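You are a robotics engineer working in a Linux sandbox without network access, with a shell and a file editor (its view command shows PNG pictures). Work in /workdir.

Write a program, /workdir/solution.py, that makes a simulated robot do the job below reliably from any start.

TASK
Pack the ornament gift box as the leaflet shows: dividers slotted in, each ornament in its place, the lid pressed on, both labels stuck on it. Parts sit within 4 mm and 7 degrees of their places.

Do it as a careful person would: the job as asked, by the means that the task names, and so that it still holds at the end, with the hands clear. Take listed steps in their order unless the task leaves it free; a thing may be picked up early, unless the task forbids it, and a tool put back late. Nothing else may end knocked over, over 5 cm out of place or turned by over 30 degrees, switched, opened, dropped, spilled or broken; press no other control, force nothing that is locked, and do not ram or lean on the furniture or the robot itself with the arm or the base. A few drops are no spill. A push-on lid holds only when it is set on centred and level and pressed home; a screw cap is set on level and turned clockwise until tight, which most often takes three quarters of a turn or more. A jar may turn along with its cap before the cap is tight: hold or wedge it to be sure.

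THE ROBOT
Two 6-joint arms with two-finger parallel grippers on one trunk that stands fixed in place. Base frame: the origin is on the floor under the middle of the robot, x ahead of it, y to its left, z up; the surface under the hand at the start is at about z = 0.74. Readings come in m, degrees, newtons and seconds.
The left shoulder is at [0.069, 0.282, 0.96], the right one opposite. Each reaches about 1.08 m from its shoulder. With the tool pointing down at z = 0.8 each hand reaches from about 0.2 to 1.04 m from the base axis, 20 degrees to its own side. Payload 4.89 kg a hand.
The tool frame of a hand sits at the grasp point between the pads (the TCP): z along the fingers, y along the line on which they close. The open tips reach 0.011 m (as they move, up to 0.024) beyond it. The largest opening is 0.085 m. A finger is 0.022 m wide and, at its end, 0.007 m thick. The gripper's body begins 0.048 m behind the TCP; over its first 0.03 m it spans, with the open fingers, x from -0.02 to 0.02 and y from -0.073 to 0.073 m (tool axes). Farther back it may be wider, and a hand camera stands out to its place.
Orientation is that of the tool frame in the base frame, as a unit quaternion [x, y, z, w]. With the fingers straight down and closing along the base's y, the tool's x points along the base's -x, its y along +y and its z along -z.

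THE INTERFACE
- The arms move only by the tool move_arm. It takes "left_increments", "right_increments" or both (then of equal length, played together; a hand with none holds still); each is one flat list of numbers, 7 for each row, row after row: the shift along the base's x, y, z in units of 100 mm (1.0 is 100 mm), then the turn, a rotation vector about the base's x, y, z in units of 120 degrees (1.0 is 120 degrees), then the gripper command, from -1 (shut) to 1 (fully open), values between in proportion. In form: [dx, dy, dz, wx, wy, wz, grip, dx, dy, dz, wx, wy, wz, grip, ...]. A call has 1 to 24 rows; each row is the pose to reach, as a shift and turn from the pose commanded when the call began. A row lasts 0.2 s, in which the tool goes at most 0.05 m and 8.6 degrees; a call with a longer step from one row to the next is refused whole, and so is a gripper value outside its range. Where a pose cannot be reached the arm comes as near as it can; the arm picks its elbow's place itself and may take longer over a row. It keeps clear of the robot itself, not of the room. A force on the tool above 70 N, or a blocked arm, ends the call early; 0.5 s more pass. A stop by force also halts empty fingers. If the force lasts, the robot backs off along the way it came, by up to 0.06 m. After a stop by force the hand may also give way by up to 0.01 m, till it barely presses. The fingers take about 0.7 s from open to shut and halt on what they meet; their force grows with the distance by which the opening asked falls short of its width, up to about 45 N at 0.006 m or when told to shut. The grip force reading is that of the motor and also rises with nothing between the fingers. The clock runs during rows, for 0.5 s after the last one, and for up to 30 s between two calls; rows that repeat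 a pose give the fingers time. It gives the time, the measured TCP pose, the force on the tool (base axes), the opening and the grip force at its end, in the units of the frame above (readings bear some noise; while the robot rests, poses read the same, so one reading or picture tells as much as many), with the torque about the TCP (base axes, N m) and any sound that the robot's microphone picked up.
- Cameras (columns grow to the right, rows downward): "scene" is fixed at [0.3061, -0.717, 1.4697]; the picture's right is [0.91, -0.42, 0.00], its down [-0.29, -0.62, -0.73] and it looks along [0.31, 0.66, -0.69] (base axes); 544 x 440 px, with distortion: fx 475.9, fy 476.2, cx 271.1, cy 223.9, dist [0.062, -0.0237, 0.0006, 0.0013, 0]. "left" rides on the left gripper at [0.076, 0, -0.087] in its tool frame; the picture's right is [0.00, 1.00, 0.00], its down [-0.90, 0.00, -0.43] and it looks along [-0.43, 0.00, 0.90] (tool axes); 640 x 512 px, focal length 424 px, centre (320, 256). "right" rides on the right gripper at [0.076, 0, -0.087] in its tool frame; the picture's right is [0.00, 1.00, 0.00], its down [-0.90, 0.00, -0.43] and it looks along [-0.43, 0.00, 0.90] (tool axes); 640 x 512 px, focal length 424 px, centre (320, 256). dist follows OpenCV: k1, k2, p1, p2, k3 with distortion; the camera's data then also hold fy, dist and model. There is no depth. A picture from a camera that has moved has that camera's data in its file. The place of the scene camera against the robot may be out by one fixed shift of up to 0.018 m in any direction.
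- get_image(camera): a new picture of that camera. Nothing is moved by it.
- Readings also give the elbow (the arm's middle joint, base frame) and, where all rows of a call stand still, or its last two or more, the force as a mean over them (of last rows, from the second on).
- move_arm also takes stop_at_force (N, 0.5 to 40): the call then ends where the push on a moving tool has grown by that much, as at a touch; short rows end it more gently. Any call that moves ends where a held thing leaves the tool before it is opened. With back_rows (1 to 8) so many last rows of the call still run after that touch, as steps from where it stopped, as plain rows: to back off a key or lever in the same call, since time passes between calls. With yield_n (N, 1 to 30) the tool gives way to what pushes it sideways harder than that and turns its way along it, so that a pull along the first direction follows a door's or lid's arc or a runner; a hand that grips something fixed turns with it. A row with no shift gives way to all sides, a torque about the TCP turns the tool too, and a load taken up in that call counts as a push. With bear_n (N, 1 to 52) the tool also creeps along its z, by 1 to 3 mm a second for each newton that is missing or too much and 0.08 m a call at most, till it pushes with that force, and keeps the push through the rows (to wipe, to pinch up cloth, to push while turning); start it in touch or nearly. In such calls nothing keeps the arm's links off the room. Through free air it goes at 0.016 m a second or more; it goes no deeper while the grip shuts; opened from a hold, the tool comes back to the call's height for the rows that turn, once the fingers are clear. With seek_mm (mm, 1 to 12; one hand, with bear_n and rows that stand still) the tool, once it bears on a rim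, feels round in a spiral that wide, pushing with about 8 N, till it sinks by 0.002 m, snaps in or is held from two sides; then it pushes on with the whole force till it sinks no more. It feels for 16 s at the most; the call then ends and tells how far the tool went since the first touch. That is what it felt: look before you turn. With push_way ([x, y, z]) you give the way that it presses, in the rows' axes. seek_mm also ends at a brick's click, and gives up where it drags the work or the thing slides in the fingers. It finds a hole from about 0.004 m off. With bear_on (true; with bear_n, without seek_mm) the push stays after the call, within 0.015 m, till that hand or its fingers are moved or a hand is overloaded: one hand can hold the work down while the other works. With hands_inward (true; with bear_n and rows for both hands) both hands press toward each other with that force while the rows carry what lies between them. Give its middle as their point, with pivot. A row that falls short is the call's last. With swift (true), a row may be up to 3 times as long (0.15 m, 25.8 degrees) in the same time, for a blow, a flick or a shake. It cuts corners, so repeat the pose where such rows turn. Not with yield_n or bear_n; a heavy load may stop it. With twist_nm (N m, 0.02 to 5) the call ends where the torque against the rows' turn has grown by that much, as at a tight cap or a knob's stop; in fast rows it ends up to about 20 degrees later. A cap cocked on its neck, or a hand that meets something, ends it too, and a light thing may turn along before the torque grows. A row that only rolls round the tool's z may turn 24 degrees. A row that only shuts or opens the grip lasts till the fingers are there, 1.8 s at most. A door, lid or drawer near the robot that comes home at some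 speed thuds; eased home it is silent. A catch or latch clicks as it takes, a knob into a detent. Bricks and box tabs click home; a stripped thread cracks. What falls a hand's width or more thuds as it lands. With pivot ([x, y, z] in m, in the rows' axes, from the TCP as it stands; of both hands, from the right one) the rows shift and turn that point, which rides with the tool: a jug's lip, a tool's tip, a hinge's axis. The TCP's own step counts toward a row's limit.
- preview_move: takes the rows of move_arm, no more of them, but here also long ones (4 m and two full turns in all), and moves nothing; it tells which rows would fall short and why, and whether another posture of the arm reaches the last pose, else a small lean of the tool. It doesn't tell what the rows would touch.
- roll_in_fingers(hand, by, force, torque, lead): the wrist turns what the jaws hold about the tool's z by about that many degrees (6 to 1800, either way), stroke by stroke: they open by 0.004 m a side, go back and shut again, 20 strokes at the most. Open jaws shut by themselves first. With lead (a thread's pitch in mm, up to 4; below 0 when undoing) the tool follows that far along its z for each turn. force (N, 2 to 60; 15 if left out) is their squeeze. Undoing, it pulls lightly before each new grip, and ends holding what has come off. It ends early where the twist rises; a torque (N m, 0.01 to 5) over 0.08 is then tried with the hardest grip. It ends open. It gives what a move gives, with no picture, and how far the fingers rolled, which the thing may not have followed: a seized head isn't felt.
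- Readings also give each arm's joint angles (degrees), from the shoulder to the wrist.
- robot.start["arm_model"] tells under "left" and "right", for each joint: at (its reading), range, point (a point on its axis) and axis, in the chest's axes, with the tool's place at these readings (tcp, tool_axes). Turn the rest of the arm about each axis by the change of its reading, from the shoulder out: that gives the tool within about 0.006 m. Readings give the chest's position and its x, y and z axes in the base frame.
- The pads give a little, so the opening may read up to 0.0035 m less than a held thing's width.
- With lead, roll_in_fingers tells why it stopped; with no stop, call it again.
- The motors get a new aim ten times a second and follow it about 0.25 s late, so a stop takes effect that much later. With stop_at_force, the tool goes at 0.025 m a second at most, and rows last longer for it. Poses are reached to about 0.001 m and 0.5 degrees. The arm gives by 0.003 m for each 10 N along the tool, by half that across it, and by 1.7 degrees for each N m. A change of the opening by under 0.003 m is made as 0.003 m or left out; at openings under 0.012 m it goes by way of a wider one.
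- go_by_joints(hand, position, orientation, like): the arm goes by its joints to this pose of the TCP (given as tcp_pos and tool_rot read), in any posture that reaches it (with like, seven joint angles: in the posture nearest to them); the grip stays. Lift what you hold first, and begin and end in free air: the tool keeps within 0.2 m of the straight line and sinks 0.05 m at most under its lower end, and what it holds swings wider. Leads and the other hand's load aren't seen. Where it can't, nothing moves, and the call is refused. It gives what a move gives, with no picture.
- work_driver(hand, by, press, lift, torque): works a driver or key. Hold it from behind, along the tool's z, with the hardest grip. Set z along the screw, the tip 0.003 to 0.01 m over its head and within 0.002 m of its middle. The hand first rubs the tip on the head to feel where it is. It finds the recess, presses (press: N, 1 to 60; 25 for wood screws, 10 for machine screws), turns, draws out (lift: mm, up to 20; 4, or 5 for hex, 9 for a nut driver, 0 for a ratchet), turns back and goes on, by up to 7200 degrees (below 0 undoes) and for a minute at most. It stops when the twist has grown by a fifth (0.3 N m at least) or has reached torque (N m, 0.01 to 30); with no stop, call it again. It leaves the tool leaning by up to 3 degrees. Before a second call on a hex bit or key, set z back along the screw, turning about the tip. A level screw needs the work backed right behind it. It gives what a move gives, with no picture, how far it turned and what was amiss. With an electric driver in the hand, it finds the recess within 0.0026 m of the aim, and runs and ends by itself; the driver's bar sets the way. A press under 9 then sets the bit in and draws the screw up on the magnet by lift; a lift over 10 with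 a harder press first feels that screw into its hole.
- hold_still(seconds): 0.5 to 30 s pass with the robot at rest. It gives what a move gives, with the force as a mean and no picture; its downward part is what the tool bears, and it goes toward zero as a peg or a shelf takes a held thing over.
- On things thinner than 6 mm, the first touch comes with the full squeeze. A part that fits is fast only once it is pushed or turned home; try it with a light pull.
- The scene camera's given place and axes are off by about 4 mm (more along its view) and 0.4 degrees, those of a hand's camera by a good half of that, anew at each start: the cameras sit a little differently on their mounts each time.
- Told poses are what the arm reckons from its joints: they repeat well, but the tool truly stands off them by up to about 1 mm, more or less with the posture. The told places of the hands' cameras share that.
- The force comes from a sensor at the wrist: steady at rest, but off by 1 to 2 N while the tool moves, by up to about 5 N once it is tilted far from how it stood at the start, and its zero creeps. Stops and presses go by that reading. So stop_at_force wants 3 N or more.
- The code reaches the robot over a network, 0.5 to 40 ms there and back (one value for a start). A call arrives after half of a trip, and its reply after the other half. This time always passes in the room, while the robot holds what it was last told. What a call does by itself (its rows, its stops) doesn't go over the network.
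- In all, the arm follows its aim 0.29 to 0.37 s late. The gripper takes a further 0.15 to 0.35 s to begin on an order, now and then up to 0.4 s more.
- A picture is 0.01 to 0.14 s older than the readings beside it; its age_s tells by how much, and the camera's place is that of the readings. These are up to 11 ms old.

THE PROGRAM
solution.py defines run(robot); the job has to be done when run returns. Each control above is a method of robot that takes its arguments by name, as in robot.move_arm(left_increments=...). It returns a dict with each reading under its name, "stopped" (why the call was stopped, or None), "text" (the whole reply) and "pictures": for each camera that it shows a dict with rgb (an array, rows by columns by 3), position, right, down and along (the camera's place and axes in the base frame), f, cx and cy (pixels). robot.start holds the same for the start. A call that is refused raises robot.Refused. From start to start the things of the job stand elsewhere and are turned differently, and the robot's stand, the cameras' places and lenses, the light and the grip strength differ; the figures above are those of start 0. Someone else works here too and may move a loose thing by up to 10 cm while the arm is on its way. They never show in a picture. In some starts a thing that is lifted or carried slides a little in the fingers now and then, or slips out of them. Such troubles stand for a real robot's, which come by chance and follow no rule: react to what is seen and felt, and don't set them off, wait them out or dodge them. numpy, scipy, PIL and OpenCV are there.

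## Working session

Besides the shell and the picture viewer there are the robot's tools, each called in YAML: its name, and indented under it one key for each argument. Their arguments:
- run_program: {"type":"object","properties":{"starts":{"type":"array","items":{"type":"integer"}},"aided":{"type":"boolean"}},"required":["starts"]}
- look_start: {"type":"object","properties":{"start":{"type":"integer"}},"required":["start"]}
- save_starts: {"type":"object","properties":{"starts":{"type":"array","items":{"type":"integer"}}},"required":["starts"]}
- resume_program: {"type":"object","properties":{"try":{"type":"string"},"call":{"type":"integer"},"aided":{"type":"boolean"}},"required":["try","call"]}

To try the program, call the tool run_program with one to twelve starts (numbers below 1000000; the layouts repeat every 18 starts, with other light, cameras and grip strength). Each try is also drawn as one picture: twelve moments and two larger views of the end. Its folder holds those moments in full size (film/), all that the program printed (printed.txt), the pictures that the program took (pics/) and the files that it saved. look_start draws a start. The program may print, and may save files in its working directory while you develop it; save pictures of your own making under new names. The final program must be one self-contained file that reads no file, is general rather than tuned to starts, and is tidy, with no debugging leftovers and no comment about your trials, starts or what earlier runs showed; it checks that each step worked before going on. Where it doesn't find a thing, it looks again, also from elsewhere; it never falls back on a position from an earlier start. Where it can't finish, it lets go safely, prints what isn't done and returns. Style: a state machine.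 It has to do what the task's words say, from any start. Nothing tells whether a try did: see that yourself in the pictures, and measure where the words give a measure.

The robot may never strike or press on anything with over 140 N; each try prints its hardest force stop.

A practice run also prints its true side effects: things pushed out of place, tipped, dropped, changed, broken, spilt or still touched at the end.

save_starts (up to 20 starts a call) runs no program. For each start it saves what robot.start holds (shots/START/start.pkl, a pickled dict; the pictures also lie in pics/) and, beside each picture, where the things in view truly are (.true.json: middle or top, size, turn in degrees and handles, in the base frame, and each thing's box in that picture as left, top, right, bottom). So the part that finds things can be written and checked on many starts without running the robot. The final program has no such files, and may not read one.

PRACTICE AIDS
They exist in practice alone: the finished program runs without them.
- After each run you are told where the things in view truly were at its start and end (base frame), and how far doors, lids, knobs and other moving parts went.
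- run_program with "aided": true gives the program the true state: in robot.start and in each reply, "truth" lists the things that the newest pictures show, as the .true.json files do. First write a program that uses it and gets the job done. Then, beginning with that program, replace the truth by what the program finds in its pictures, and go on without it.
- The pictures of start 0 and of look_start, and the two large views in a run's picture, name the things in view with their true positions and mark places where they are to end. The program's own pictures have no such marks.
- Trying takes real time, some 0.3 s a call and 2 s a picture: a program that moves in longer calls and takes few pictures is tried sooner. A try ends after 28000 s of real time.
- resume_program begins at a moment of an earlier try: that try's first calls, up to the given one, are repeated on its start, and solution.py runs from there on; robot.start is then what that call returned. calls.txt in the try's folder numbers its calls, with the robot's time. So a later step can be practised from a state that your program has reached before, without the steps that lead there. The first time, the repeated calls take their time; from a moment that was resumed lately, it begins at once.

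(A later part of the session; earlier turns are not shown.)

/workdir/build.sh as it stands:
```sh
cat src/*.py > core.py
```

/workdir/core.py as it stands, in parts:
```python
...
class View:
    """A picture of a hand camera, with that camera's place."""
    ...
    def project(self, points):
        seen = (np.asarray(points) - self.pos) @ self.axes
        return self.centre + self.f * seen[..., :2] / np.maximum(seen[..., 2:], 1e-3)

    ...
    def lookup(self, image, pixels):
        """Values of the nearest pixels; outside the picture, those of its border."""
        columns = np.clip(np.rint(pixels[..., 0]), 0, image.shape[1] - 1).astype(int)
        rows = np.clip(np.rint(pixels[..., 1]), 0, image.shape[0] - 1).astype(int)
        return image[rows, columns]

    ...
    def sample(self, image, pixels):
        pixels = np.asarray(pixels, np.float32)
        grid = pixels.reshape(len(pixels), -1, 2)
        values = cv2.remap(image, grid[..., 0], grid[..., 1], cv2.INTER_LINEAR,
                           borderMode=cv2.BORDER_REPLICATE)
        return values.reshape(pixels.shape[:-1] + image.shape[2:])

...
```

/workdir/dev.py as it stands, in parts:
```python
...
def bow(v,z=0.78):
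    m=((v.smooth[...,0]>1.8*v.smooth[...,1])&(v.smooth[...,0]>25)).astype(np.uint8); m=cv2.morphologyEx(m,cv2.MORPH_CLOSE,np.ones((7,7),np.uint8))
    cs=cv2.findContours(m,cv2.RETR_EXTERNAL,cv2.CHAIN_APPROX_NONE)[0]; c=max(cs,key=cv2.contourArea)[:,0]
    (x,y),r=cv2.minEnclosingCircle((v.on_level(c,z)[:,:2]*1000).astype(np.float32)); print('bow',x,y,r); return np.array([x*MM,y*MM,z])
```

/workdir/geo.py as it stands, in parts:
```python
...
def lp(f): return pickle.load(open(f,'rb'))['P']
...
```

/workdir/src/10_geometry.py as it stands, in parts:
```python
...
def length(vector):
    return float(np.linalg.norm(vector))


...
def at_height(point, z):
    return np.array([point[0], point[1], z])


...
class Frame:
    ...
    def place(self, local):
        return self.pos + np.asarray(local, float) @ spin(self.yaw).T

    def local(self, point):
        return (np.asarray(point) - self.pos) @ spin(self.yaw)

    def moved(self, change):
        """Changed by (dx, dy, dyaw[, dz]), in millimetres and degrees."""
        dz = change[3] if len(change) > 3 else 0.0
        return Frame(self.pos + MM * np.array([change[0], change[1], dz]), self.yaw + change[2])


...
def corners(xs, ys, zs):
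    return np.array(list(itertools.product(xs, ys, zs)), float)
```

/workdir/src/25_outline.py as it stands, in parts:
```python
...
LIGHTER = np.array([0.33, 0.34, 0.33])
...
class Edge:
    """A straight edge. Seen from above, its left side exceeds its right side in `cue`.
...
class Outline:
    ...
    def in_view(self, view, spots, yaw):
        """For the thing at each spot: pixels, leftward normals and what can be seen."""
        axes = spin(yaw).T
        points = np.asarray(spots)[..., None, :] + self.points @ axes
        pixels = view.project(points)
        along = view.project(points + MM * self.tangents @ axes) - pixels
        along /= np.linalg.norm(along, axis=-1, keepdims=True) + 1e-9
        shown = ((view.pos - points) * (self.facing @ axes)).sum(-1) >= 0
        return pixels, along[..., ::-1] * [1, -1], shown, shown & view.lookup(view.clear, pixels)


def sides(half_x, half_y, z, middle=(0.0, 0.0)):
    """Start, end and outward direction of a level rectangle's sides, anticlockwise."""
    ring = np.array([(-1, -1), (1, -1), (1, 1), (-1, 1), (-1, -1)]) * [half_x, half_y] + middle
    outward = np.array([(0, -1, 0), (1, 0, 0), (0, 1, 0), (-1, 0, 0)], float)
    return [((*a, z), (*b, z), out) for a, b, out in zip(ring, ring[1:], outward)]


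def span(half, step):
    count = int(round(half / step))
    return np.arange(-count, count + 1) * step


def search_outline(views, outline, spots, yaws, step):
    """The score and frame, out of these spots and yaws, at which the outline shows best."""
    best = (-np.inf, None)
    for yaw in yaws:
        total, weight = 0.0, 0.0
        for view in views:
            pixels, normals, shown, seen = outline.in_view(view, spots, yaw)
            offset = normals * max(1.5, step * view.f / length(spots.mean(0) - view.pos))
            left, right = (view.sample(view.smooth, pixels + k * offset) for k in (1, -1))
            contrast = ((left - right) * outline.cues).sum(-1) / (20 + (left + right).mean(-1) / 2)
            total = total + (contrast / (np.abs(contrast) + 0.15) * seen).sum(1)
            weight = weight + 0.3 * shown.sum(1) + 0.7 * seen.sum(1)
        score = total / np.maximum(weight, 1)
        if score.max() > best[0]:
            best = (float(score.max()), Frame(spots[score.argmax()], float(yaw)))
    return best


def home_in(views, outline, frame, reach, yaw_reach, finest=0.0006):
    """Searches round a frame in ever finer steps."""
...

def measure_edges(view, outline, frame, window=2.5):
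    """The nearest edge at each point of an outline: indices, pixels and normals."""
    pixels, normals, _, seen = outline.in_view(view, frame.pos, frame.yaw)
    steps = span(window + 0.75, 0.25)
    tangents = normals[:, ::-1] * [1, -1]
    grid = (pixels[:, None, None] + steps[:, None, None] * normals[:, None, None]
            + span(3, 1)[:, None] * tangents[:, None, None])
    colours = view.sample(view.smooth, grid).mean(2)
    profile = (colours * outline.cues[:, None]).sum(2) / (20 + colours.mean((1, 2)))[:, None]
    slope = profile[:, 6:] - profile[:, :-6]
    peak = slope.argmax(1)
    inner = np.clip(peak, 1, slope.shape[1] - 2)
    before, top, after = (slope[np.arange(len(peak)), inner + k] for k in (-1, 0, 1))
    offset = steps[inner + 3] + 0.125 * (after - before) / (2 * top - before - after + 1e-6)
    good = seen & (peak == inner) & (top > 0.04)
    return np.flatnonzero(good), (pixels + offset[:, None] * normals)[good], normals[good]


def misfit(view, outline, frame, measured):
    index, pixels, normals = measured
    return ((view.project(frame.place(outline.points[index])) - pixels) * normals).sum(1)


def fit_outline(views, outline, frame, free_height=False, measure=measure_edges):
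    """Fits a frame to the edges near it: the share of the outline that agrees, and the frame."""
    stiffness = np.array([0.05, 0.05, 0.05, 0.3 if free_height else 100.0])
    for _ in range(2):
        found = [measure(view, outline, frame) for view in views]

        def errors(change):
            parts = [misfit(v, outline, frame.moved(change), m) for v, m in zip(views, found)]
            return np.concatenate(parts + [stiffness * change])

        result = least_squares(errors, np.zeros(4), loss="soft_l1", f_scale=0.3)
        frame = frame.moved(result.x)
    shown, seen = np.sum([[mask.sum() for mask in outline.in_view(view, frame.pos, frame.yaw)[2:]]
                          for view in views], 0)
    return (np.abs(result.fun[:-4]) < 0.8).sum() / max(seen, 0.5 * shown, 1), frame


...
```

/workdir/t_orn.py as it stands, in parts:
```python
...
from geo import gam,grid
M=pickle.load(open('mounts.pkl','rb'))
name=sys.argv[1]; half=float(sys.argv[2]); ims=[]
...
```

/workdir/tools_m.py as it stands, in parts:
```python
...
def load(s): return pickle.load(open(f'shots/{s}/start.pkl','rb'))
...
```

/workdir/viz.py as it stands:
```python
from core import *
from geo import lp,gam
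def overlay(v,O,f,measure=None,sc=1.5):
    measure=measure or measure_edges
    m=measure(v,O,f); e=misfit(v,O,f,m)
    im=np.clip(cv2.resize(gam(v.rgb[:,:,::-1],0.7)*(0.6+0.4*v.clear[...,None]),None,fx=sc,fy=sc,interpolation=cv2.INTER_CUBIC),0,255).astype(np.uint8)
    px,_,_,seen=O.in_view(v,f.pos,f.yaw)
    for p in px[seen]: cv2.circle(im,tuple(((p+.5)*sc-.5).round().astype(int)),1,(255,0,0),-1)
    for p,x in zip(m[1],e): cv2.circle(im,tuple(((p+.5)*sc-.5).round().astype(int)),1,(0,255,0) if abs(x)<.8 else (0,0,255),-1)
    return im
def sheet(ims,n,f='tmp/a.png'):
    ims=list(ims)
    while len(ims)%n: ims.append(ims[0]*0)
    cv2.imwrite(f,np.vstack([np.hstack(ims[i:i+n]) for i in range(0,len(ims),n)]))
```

View /workdir/tmp/a.png

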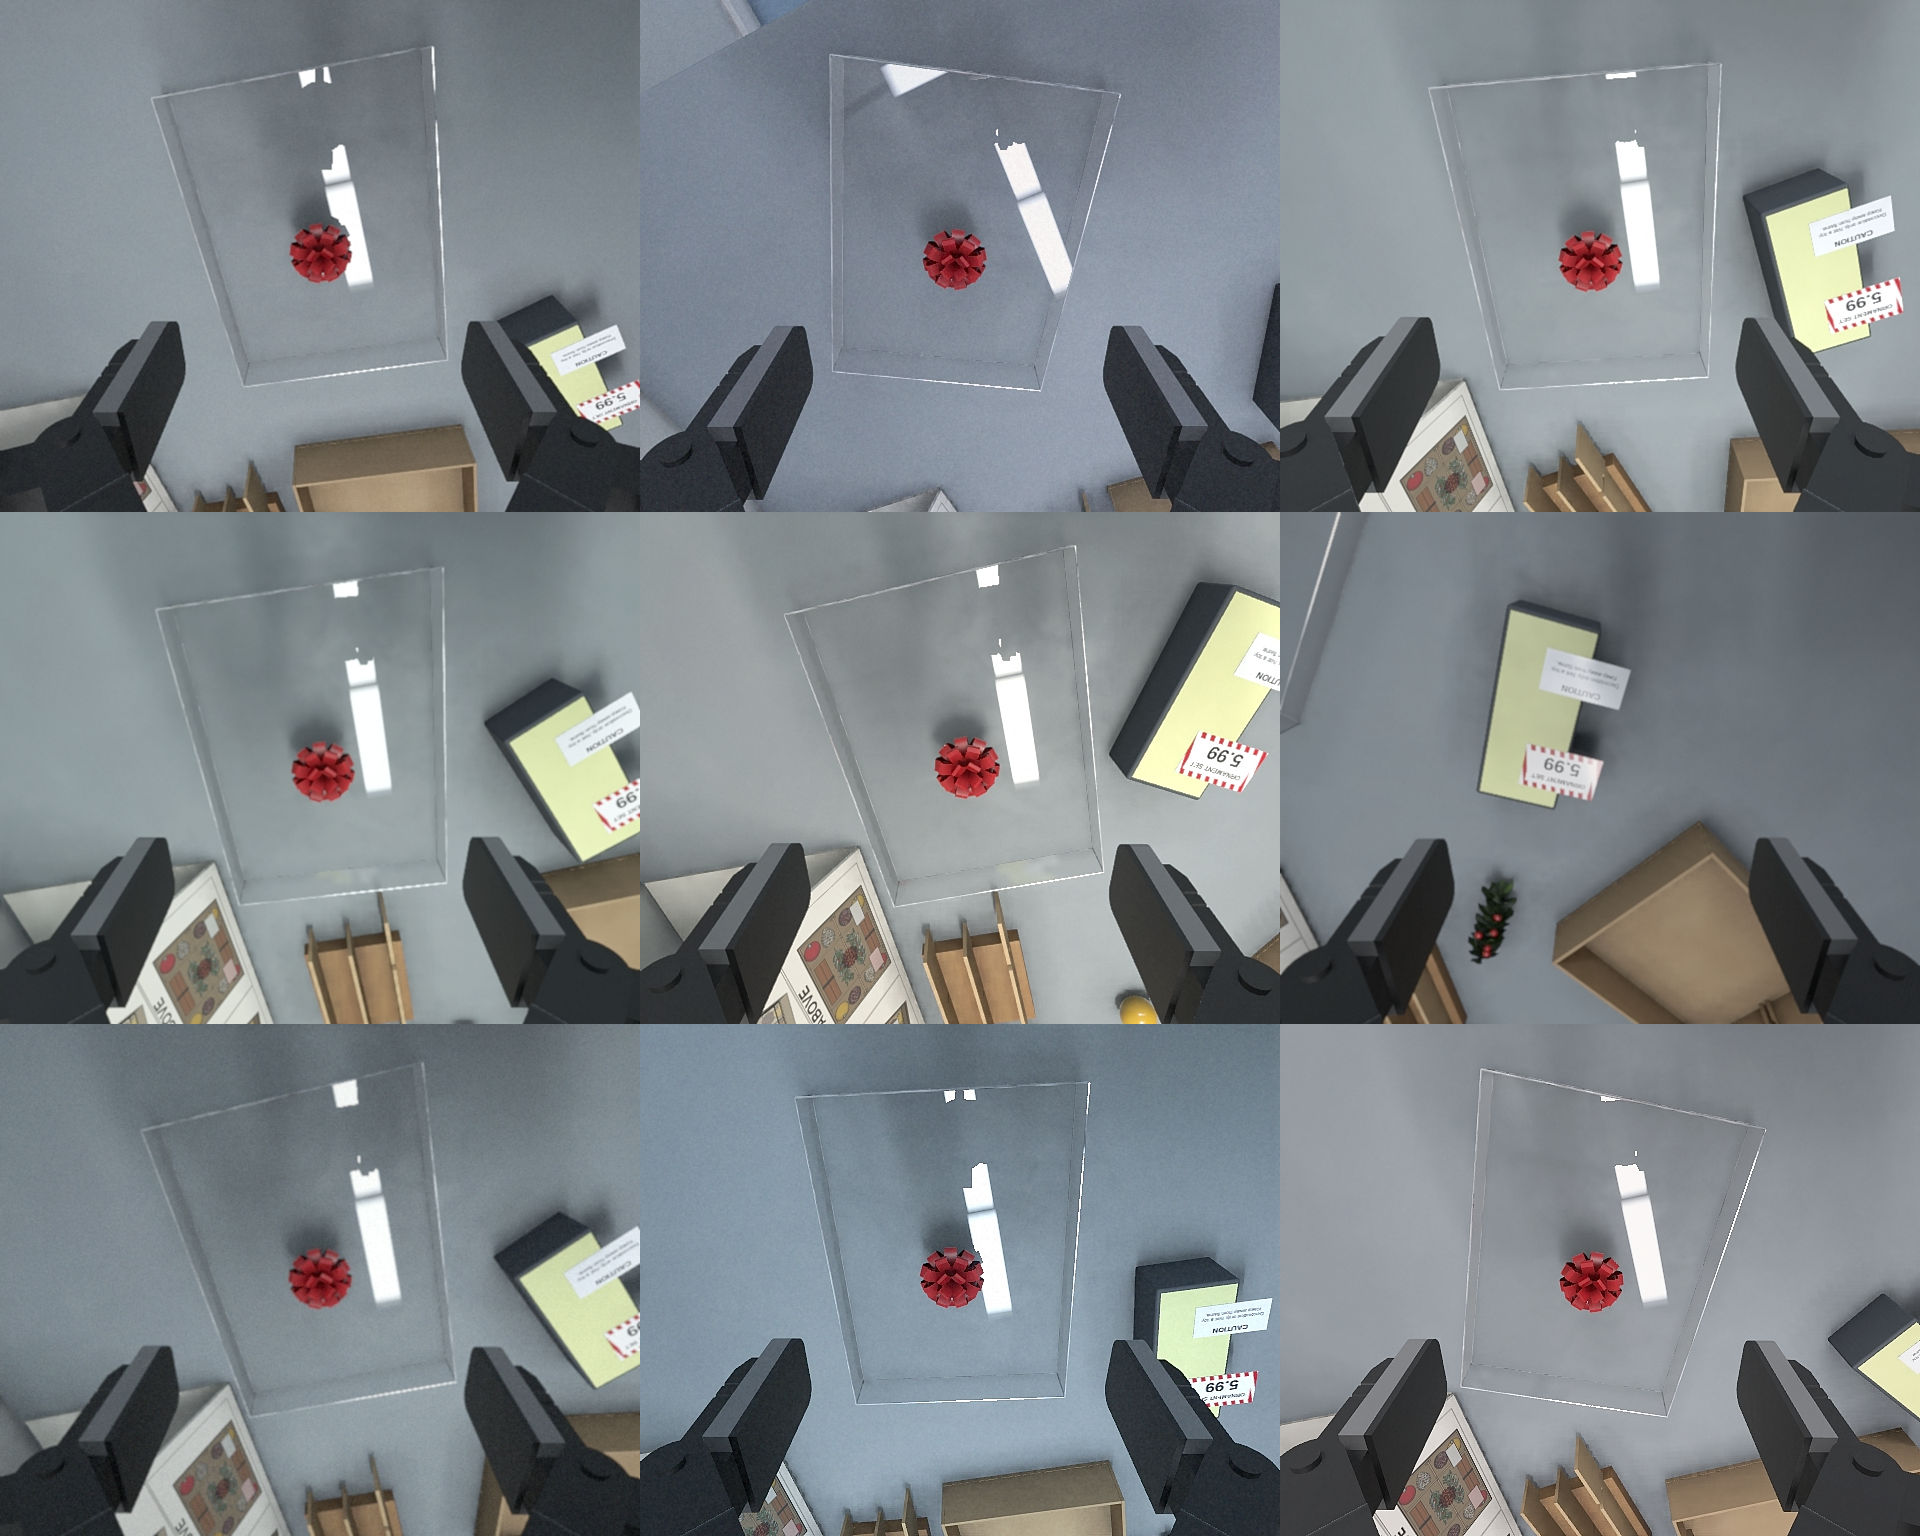

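```bash
cd /workdir && python3 - <<'EOF'
s=open('src/25_outline.py').read()
s=s.replace('''        return pixels, along[..., ::-1] * [1, -1], shown, shown & view.lookup(view.clear, pixels)
''','''        return pixels, along[..., ::-1] * [1, -1], shown, shown & view.lookup(view.clear, pixels)

    def contrast(self, colours_at, width):
        """How plainly the edges show, given the colours at a distance across them."""
        left, right = colours_at(width), colours_at(-width)
        return ((left - right) * self.cues).sum(-1) / (20 + (left + right).mean(-1) / 2)


class Lines(Outline):
    """An outline of thin light lines, as on clear plastic."""

    def contrast(self, colours_at, width):
        middle, left, right = (colours_at(k).mean(-1) for k in (0.0, 2.0, -2.0))
        return 3 * (middle - np.maximum(left, right)) / (20 + middle)
''')
s=s.replace('''            offset = normals * max(1.5, step * view.f / length(spots.mean(0) - view.pos))
            left, right = (view.sample(view.smooth, pixels + k * offset) for k in (1, -1))
            contrast = ((left - right) * outline.cues).sum(-1) / (20 + (left + right).mean(-1) / 2)
''','''            width = max(1.5, step * view.f / length(spots.mean(0) - view.pos))
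            contrast = outline.contrast(lambda k: view.sample(view.smooth, pixels + k * normals), width)
''')
a=s.index('def measure_edges'); b=s.index('def misfit')
s=s[:a]+'''def measure_edges(view, outline, frame, window=2.5):
    """The nearest edge at each point of an outline: indices, pixels and normals."""
    pixels, normals, _, seen = outline.in_view(view, frame.pos, frame.yaw)
    steps = span(window, 0.25)
    grid = (pixels[:, None] + steps[:, None, None, None] * normals[:, None]
            + span(3, 1)[:, None] * (normals[:, None, ::-1] * [1, -1]))
    contrast = outline.contrast(lambda k: view.sample(view.smooth, grid + k * normals[:, None]).mean(2), 0.75)
    peak = contrast.argmax(0)
    inner = np.clip(peak, 1, len(steps) - 2)
    before, top, after = (contrast[inner + k, np.arange(len(peak))] for k in (-1, 0, 1))
    offset = steps[inner] + 0.125 * (after - before) / (2 * top - before - after + 1e-6)
    good = seen & (peak == inner) & (top > 0.04)
    return np.flatnonzero(good), (pixels + offset[:, None] * normals)[good], normals[good]


'''+s[b:]
s=s.replace(", measure=measure_edges):","):").replace("[measure(view, outline, frame)","[measure_edges(view, outline, frame)")
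open('src/25_outline.py','w').write(s)
EOF
sh build.sh; cat > t_lid.py <<'EOF'
import pickle,time
from dev import *
from viz import *
M=pickle.load(open('mounts.pkl','rb'))
ims=[]
LID=lambda a,b:Lines([Edge(p,q,LIGHTER) for p,q,_ in sides(a,b,0)])
for s in (0,1,2,3,4,6,7,8):
    V=[View(lp(f'runs/007_start{s}/pic_B{k}.pkl'),0.085,M[s,'right']) for k in (0,1)]
    c=bow(V[1]); O=LID(.1135,.0835); t=time.time()
    sc,f=search_outline(V[1:],O,at_height(c,0.77)+corners(span(.002,.001),span(.002,.001),(0,)),span(90,.5),0.001)
    sc2,f=home_in(V,O,f,0.003,1); g,f=fit_outline(V,O,f,True); t=time.time()-t
    found=[measure_edges(v,O,f) for v in V]
    r=least_squares(lambda x:np.concatenate([((v.project(f.moved(x[:4]).place(O.points[m[0]]*[1+x[4]/113.5,1+x[5]/83.5,1]))-m[1])*m[2]).sum(1) for v,m in zip(V,found)]),np.zeros(6),loss='soft_l1',f_scale=.3)
    print(s,round(sc,2),round(sc2,2),round(g,2),f,'bow',f.local(c)*1000,r.x.round(2),'t',round(t,1),[fit_outline([v],O,f)[1].yaw.round(2) for v in V])
    ims.append(overlay(V[0],O,f,sc=1))
sheet(ims[:6],3)
EOF
python3 t_lid.py | grep -v ^bow
```

```text
0 0.46 0.52 0.93 Frame(pos=array([ 0.6723, -0.3488,  0.7705]), yaw=np.float64(86.15456733218927)) bow [ 0.2249 -0.5777  9.4994] [-0.05 -0.06  0.01  0.24 -0.15 -0.06] t 0.3 [np.float64(86.11), np.float64(86.19)]
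1 0.41 0.52 0.88 Frame(pos=array([ 0.8248, -0.4712,  0.7703]), yaw=np.float64(58.827507002782525)) bow [0.4302 0.6512 9.746 ] [-0.29 -0.21 -0.    0.78 -0.43 -0.38] t 0.3 [np.float64(58.82), np.float64(58.82)]
2 0.55 0.54 0.93 Frame(pos=array([ 0.6607, -0.2996,  0.7701]), yaw=np.float64(85.31571453803663)) bow [ 0.3247 -0.0999  9.9358] [-0.12 -0.12 -0.    0.42 -0.19 -0.19] t 0.3 [np.float64(85.33), np.float64(85.31)]
3 0.55 0.41 0.88 Frame(pos=array([ 0.6843, -0.3175,  0.7706]), yaw=np.float64(86.95755812447806)) bow [0.1248 0.2876 9.426 ] [-0.11 -0.14 -0.01  0.47 -0.21 -0.21] t 0.3 [np.float64(86.91), np.float64(87.0)]
4 0.64 0.49 0.92 Frame(pos=array([ 0.8925, -0.3069,  0.7702]), yaw=np.float64(-89.65657142926291)) bow [-0.0334 -0.1833  9.8043] [-0.19 -0.23 -0.03  0.75 -0.35 -0.35] t 0.3 [np.float64(-89.66), np.float64(-89.66)]
6 0.44 0.37 0.89 Frame(pos=array([ 0.8415, -0.3297,  0.7709]), yaw=np.float64(89.42599168888407)) bow [0.0762 0.3371 9.0821] [-0.1  -0.12 -0.    0.36 -0.2  -0.12] t 0.3 [np.float64(89.34), np.float64(89.49)]
7 0.6 0.55 0.87 Frame(pos=array([ 0.6914, -0.3251,  0.7706]), yaw=np.float64(81.39732521236351)) bow [0.7352 0.0121 9.4448] [-0.31 -0.32  0.02  1.2  -0.67 -0.47] t 0.3 [np.float64(81.43), np.float64(81.4)]
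8 0.66 0.61 0.95 Frame(pos=array([ 0.7967, -0.3295,  0.7701]), yaw=np.float64(66.31790465571343)) bow [0.2292 0.1852 9.8864] [-0.11 -0.08  0.01  0.31 -0.15 -0.16] t 0.3 [np.float64(66.34), np.float64(66.3)]
```

View /workdir/tmp/a.png

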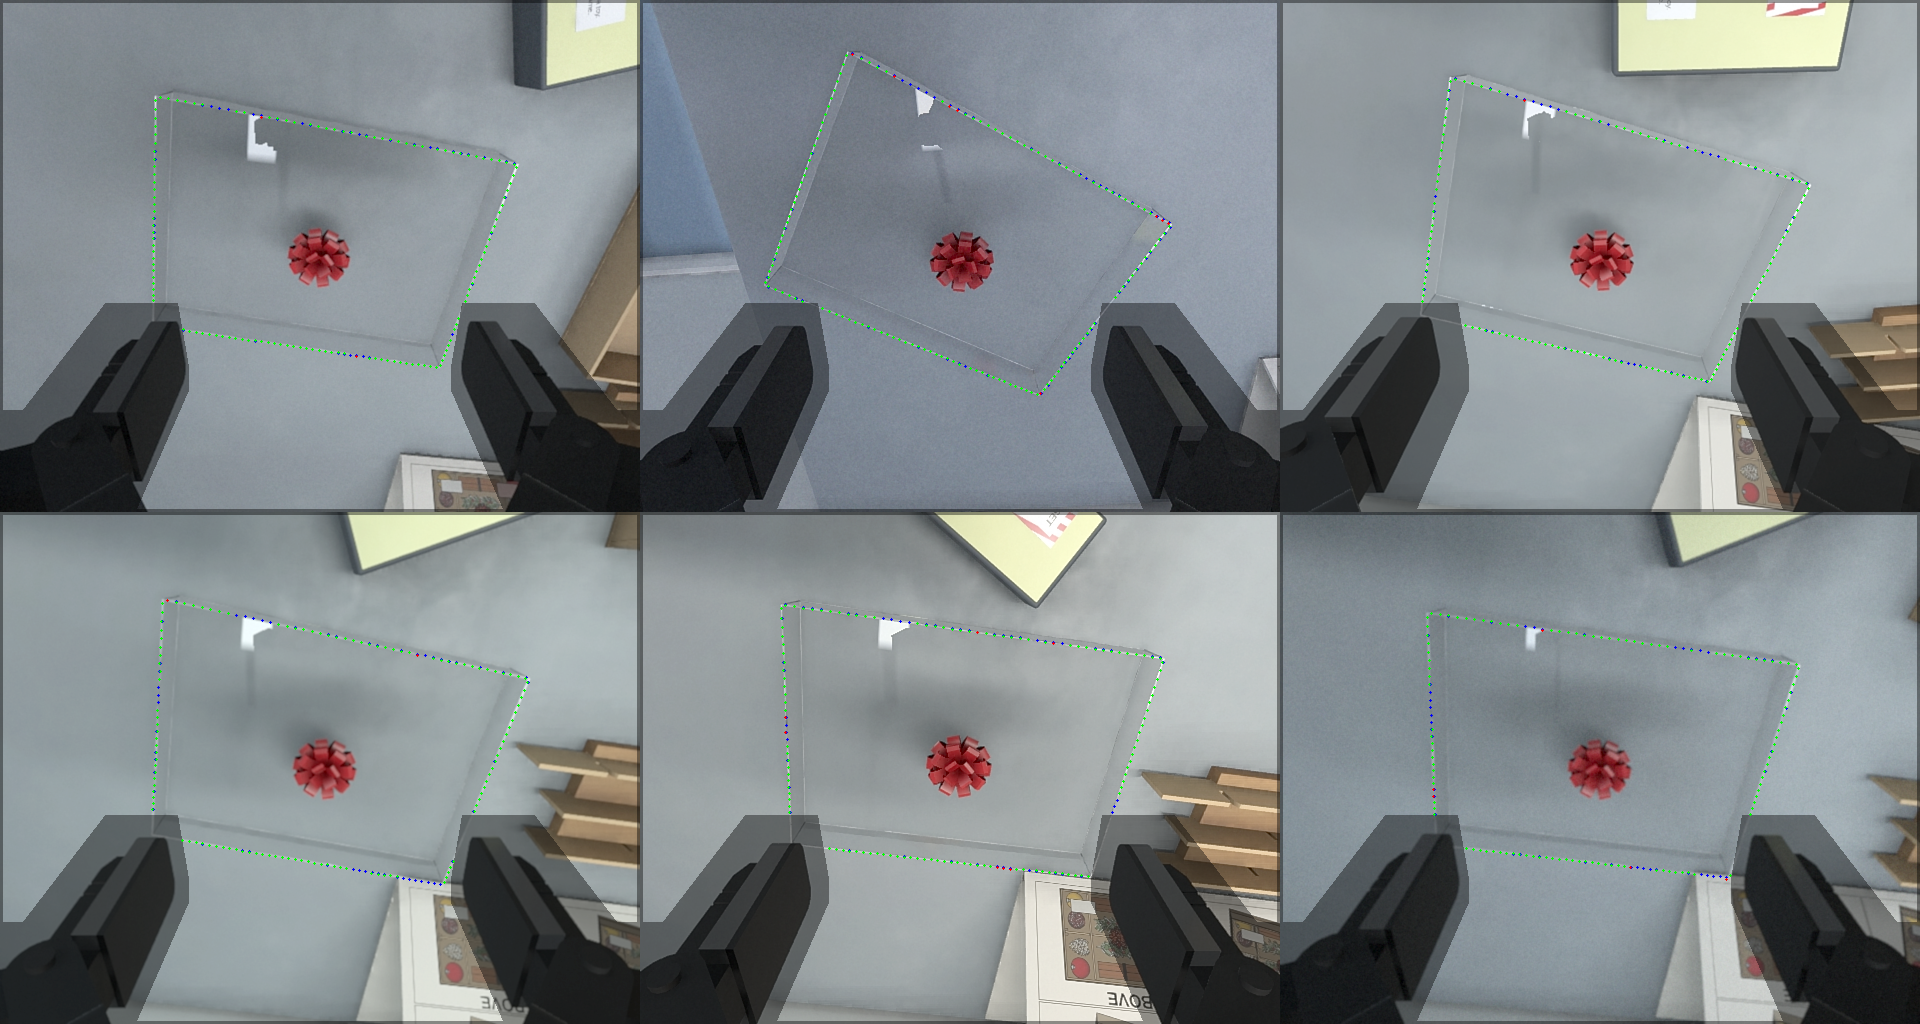

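```bash
cd /workdir; ls; wc -l src/*.py dev.py; cat build.sh
```

```text
__pycache__
base_lib.py
build.sh
core.py
dev.py
geo.py
mont.py
mounts.pkl
pics
runs
shots
solution.py
src
start0
t_cal.py
t_cal2.py
t_lid.py
t_orn.py
tmp
tools_m.py
viz.py
   80 src/10_geometry.py
   65 src/20_view.py
  166 src/25_outline.py
  154 src/30_arm.py
  114 dev.py
  579 total
cat src/*.py > core.py
```

```bash
cd /workdir; cat src/10_geometry.py src/20_view.py src/25_outline.py
```

```text
import itertools
from dataclasses import dataclass, replace

import cv2
import numpy as np
from scipy.optimize import least_squares
from scipy.spatial.transform import Rotation

MM = 0.001
UP = np.array([0.0, 0.0, 1.0])
TABLE = 0.74
FLOOR = TABLE + 0.004                       # inside of the tray
RIM = TABLE + 0.044
DOWNWARD = np.diag([-1.0, 1.0, -1.0])       # tool axes at yaw 0
CAMERA_AT = np.array([0.076, 0.0, -0.087])  # in tool axes
CAMERA_ALONG = np.array([-0.431, 0.0, 0.902])


# ------------------------------------------------------------------ geometry

def turn(vector):
    """Rotation matrix of a rotation vector in degrees."""
    return Rotation.from_rotvec(vector, degrees=True).as_matrix()


def spin(yaw):
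    return turn([0.0, 0.0, yaw])


def heading(yaw):
    return np.array([np.cos(np.radians(yaw)), np.sin(np.radians(yaw)), 0.0])


def bearing(vector):
    return float(np.degrees(np.arctan2(vector[1], vector[0])))


def wrap(angle, period=360.0):
    return (angle + period / 2) % period - period / 2


def length(vector):
    return float(np.linalg.norm(vector))


def flat(vector):
    return np.array([vector[0], vector[1], 0.0])


def at_height(point, z):
    return np.array([point[0], point[1], z])


@dataclass
class Frame:
    """Where a level thing stands: its origin and its turn about the vertical."""
    pos: np.ndarray
    yaw: float

    def place(self, local):
        return self.pos + np.asarray(local, float) @ spin(self.yaw).T

    def local(self, point):
        return (np.asarray(point) - self.pos) @ spin(self.yaw)

    def moved(self, change):
        """Changed by (dx, dy, dyaw[, dz]), in millimetres and degrees."""
        dz = change[3] if len(change) > 3 else 0.0
        return Frame(self.pos + MM * np.array([change[0], change[1], dz]), self.yaw + change[2])


def tip_reach(opening):
    """How far the finger tips stand out beyond the TCP."""
    return float(np.interp(opening, [0.0, 0.02, 0.035, 0.05, 0.065, 0.085],
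                           [0.024, 0.0238, 0.0227, 0.0207, 0.0176, 0.011]))


def corners(xs, ys, zs):
    return np.array(list(itertools.product(xs, ys, zs)), float)


# ------------------------------------------------------------------ pictures

class View:
    """A picture of a hand camera, with that camera's place."""

    def __init__(self, picture, opening, mount):
        self.rgb = picture["rgb"].astype(np.float32)
        self.f = picture["f"]
        self.centre = np.array([picture["cx"], picture["cy"]])
        self.told_pos = np.array(picture["position"], float)
        axes = np.column_stack([picture["right"], picture["down"], picture["along"]])
        self.told_axes = Rotation.from_matrix(axes).as_matrix()
        self.remount(mount)
        self.clear = self._beside_fingers(opening)
        self.smooth = cv2.GaussianBlur(self.rgb, (0, 0), 0.7)

    def remount(self, mount):
        """Applies the camera's error on its mount: shift (mm) and turn (degrees)."""
        self.pos = self.told_pos + self.told_axes @ mount[:3] * MM
        self.axes = self.told_axes @ turn(mount[3:])

    def _beside_fingers(self, opening):
        tool_to_camera = np.array([[0.0, 1.0, 0.0], [-0.902, 0.0, -0.431], CAMERA_ALONG])
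        tip, half = tip_reach(opening), opening / 2
        pad = corners((-0.011, 0.011), (half, half + 0.013), (tip - 0.04, tip))
        links = np.vstack([corners((-0.014, 0.014), (half, half + 0.03), (tip - 0.04,)),
                           corners((-0.02, 0.02), (0.02, 0.07), (-0.07,))])
        hidden = np.zeros(self.rgb.shape[:2], np.uint8)
        for part, side in itertools.product((pad, links), (1, -1)):
            seen = (part * [1, side, 1] - CAMERA_AT) @ tool_to_camera.T
            pixels = self.centre + self.f * seen[:, :2] / seen[:, 2:]
            cv2.fillConvexPoly(hidden, cv2.convexHull(pixels.astype(np.int32)), 1)
        hidden = cv2.dilate(hidden, np.ones((25, 25), np.uint8))
        hidden[:3], hidden[-3:], hidden[:, :3], hidden[:, -3:] = 1, 1, 1, 1
        return hidden == 0

    def project(self, points):
        seen = (np.asarray(points) - self.pos) @ self.axes
        return self.centre + self.f * seen[..., :2] / np.maximum(seen[..., 2:], 1e-3)

    def rays(self, pixels):
        offsets = (np.asarray(pixels, float) - self.centre) / self.f
        rays = np.concatenate([offsets, np.ones_like(offsets[..., :1])], -1) @ self.axes.T
        return rays / np.linalg.norm(rays, axis=-1, keepdims=True)

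    def on_level(self, pixels, z):
        rays = self.rays(pixels)
        return self.pos + rays * (z - self.pos[2]) / np.minimum(rays[..., 2:], -1e-3)

    def lookup(self, image, pixels):
        """Values of the nearest pixels; outside the picture, those of its border."""
        columns = np.clip(np.rint(pixels[..., 0]), 0, image.shape[1] - 1).astype(int)
        rows = np.clip(np.rint(pixels[..., 1]), 0, image.shape[0] - 1).astype(int)
        return image[rows, columns]

    def sees(self, points):
        return self.lookup(self.clear, self.project(points))

    def sample(self, image, pixels):
        pixels = np.asarray(pixels, np.float32)
        grid = pixels.reshape(len(pixels), -1, 2)
        values = cv2.remap(image, grid[..., 0], grid[..., 1], cv2.INTER_LINEAR,
                           borderMode=cv2.BORDER_REPLICATE)
        return values.reshape(pixels.shape[:-1] + image.shape[2:])

# ------------------------------------------------------------------ fitting outlines

WARMER = np.array([1.0, 0.0, -1.0])
LIGHTER = np.array([0.33, 0.34, 0.33])


@dataclass
class Edge:
    """A straight edge. Seen from above, its left side exceeds its right side in `cue`.
    With `facing`, it shows only to a camera that stands on that side of it."""
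    start: tuple
    end: tuple
    cue: np.ndarray
    facing: tuple = (0.0, 0.0, 0.0)


class Outline:
    """The edges of a thing, as points along them in the thing's own frame."""

    def __init__(self, edges, spacing=0.005):
        rows = []
        for edge in edges:
            start, run = np.array(edge.start, float), np.subtract(edge.end, edge.start)
            count = max(2, int(length(run) / spacing))
            rows += [np.r_[start + run * (k + 0.5) / count, run / length(run), edge.cue, edge.facing]
                     for k in range(count)]
        self.points, self.tangents, self.cues, self.facing = np.hsplit(np.array(rows), 4)

    def in_view(self, view, spots, yaw):
        """For the thing at each spot: pixels, leftward normals and what can be seen."""
        axes = spin(yaw).T
        points = np.asarray(spots)[..., None, :] + self.points @ axes
        pixels = view.project(points)
        along = view.project(points + MM * self.tangents @ axes) - pixels
        along /= np.linalg.norm(along, axis=-1, keepdims=True) + 1e-9
        shown = ((view.pos - points) * (self.facing @ axes)).sum(-1) >= 0
        return pixels, along[..., ::-1] * [1, -1], shown, shown & view.lookup(view.clear, pixels)

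    def contrast(self, colours_at, width):
        """How plainly the edges show, given the colours at a distance across them."""
        left, right = colours_at(width), colours_at(-width)
        return ((left - right) * self.cues).sum(-1) / (20 + (left + right).mean(-1) / 2)


class Lines(Outline):
    """An outline of thin light lines, as on clear plastic."""

    def contrast(self, colours_at, width):
        middle, left, right = (colours_at(k).mean(-1) for k in (0.0, 2.0, -2.0))
        return 3 * (middle - np.maximum(left, right)) / (20 + middle)


def sides(half_x, half_y, z, middle=(0.0, 0.0)):
    """Start, end and outward direction of a level rectangle's sides, anticlockwise."""
    ring = np.array([(-1, -1), (1, -1), (1, 1), (-1, 1), (-1, -1)]) * [half_x, half_y] + middle
    outward = np.array([(0, -1, 0), (1, 0, 0), (0, 1, 0), (-1, 0, 0)], float)
    return [((*a, z), (*b, z), out) for a, b, out in zip(ring, ring[1:], outward)]


def span(half, step):
    count = int(round(half / step))
    return np.arange(-count, count + 1) * step


def search_outline(views, outline, spots, yaws, step):
    """The score and frame, out of these spots and yaws, at which the outline shows best."""
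    best = (-np.inf, None)
    for yaw in yaws:
        total, weight = 0.0, 0.0
        for view in views:
            pixels, normals, shown, seen = outline.in_view(view, spots, yaw)
            width = max(1.5, step * view.f / length(spots.mean(0) - view.pos))
            contrast = outline.contrast(lambda k: view.sample(view.smooth, pixels + k * normals), width)
            total = total + (contrast / (np.abs(contrast) + 0.15) * seen).sum(1)
            weight = weight + 0.3 * shown.sum(1) + 0.7 * seen.sum(1)
        score = total / np.maximum(weight, 1)
        if score.max() > best[0]:
            best = (float(score.max()), Frame(spots[score.argmax()], float(yaw)))
    return best


def home_in(views, outline, frame, reach, yaw_reach, finest=0.0006):
    """Searches round a frame in ever finer steps."""
    radius = np.linalg.norm(outline.points[:, :2], axis=1).max()
    while True:
        step = max(reach / 6, finest)
        yaw_step = np.degrees(step / radius)
        spots = frame.pos + corners(span(reach, step), span(reach, step), (0.0,))
        score, frame = search_outline(views, outline, spots, frame.yaw + span(yaw_reach, yaw_step), step)
        if step <= finest:
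            return score, frame
        reach, yaw_reach = 2 * step, min(2 * yaw_step, yaw_reach)


def measure_edges(view, outline, frame, window=2.5):
    """The nearest edge at each point of an outline: indices, pixels and normals."""
    pixels, normals, _, seen = outline.in_view(view, frame.pos, frame.yaw)
    steps = span(window, 0.25)
    grid = (pixels[:, None] + steps[:, None, None, None] * normals[:, None]
            + span(3, 1)[:, None] * (normals[:, None, ::-1] * [1, -1]))
    contrast = outline.contrast(lambda k: view.sample(view.smooth, grid + k * normals[:, None]).mean(2), 0.75)
    peak = contrast.argmax(0)
    inner = np.clip(peak, 1, len(steps) - 2)
    before, top, after = (contrast[inner + k, np.arange(len(peak))] for k in (-1, 0, 1))
    offset = steps[inner] + 0.125 * (after - before) / (2 * top - before - after + 1e-6)
    good = seen & (peak == inner) & (top > 0.04)
    return np.flatnonzero(good), (pixels + offset[:, None] * normals)[good], normals[good]


def misfit(view, outline, frame, measured):
    index, pixels, normals = measured
    return ((view.project(frame.place(outline.points[index])) - pixels) * normals).sum(1)


def fit_outline(views, outline, frame, free_height=False):
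    """Fits a frame to the edges near it: the share of the outline that agrees, and the frame."""
    stiffness = np.array([0.05, 0.05, 0.05, 0.3 if free_height else 100.0])
    for _ in range(2):
        found = [measure_edges(view, outline, frame) for view in views]

        def errors(change):
            parts = [misfit(v, outline, frame.moved(change), m) for v, m in zip(views, found)]
            return np.concatenate(parts + [stiffness * change])

        result = least_squares(errors, np.zeros(4), loss="soft_l1", f_scale=0.3)
        frame = frame.moved(result.x)
    shown, seen = np.sum([[mask.sum() for mask in outline.in_view(view, frame.pos, frame.yaw)[2:]]
                          for view in views], 0)
    return (np.abs(result.fun[:-4]) < 0.8).sum() / max(seen, 0.5 * shown, 1), frame


def fit_at_any_depth(view, outline, frame):
    """The frame in which a camera that is not yet calibrated sees an outline."""
    ray = (frame.pos - view.pos) / length(frame.pos - view.pos)
    tries = [home_in([view], outline, Frame(frame.pos + depth * ray, frame.yaw), 0.012, 3.0, 0.001)
             for depth in span(0.015, 0.003)]
    return fit_outline([view], outline, max(tries, key=lambda t: t[0])[1], free_height=True)


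def calibrate(views, outline, frames):
    """A camera's error on its mount, from views of one thing and its rough frame in each."""
    frame, mount = Frame(at_height(frames[0].pos, RIM), frames[0].yaw), np.zeros(6)
    for _ in range(3):
        found = [measure_edges(v, outline, f) for v, f in zip(views, frames)]

        def errors(x):
            for view in views:
                view.remount(x[:6])
            parts = [misfit(v, outline, frame.moved(x[6:]), m) for v, m in zip(views, found)]
            return np.concatenate(parts + [np.repeat(x[:6] / [6, 6, 15, 0.6, 0.6, 0.6], 16)])

        result = least_squares(errors, np.r_[mount, 0, 0, 0], loss="soft_l1", f_scale=0.3)
        mount, frame = result.x[:6], frame.moved(result.x[6:])
        errors(np.r_[mount, 0, 0, 0])
        frames = [frame] * len(views)
    return mount, frame, float(np.median(np.abs(result.fun[:-96])))


TRAY_SHAPE = ([Edge(a, b, WARMER, -out) for a, b, out in sides(0.112, 0.082, 0.0)]
              + [Edge(a, b, WARMER, out) for a, b, out in sides(0.112, 0.082, TABLE - RIM)])
TRAY_ROUGH = Outline(TRAY_SHAPE, 0.016)
TRAY_FINE = Outline(TRAY_SHAPE[:4]
                    + [Edge(a, b, LIGHTER, out) for a, b, out in sides(0.112, 0.082, 0.0)]
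                    + [Edge(a, b, -LIGHTER, -out) for a, b, out in sides(0.109, 0.079, 0.0)])
```

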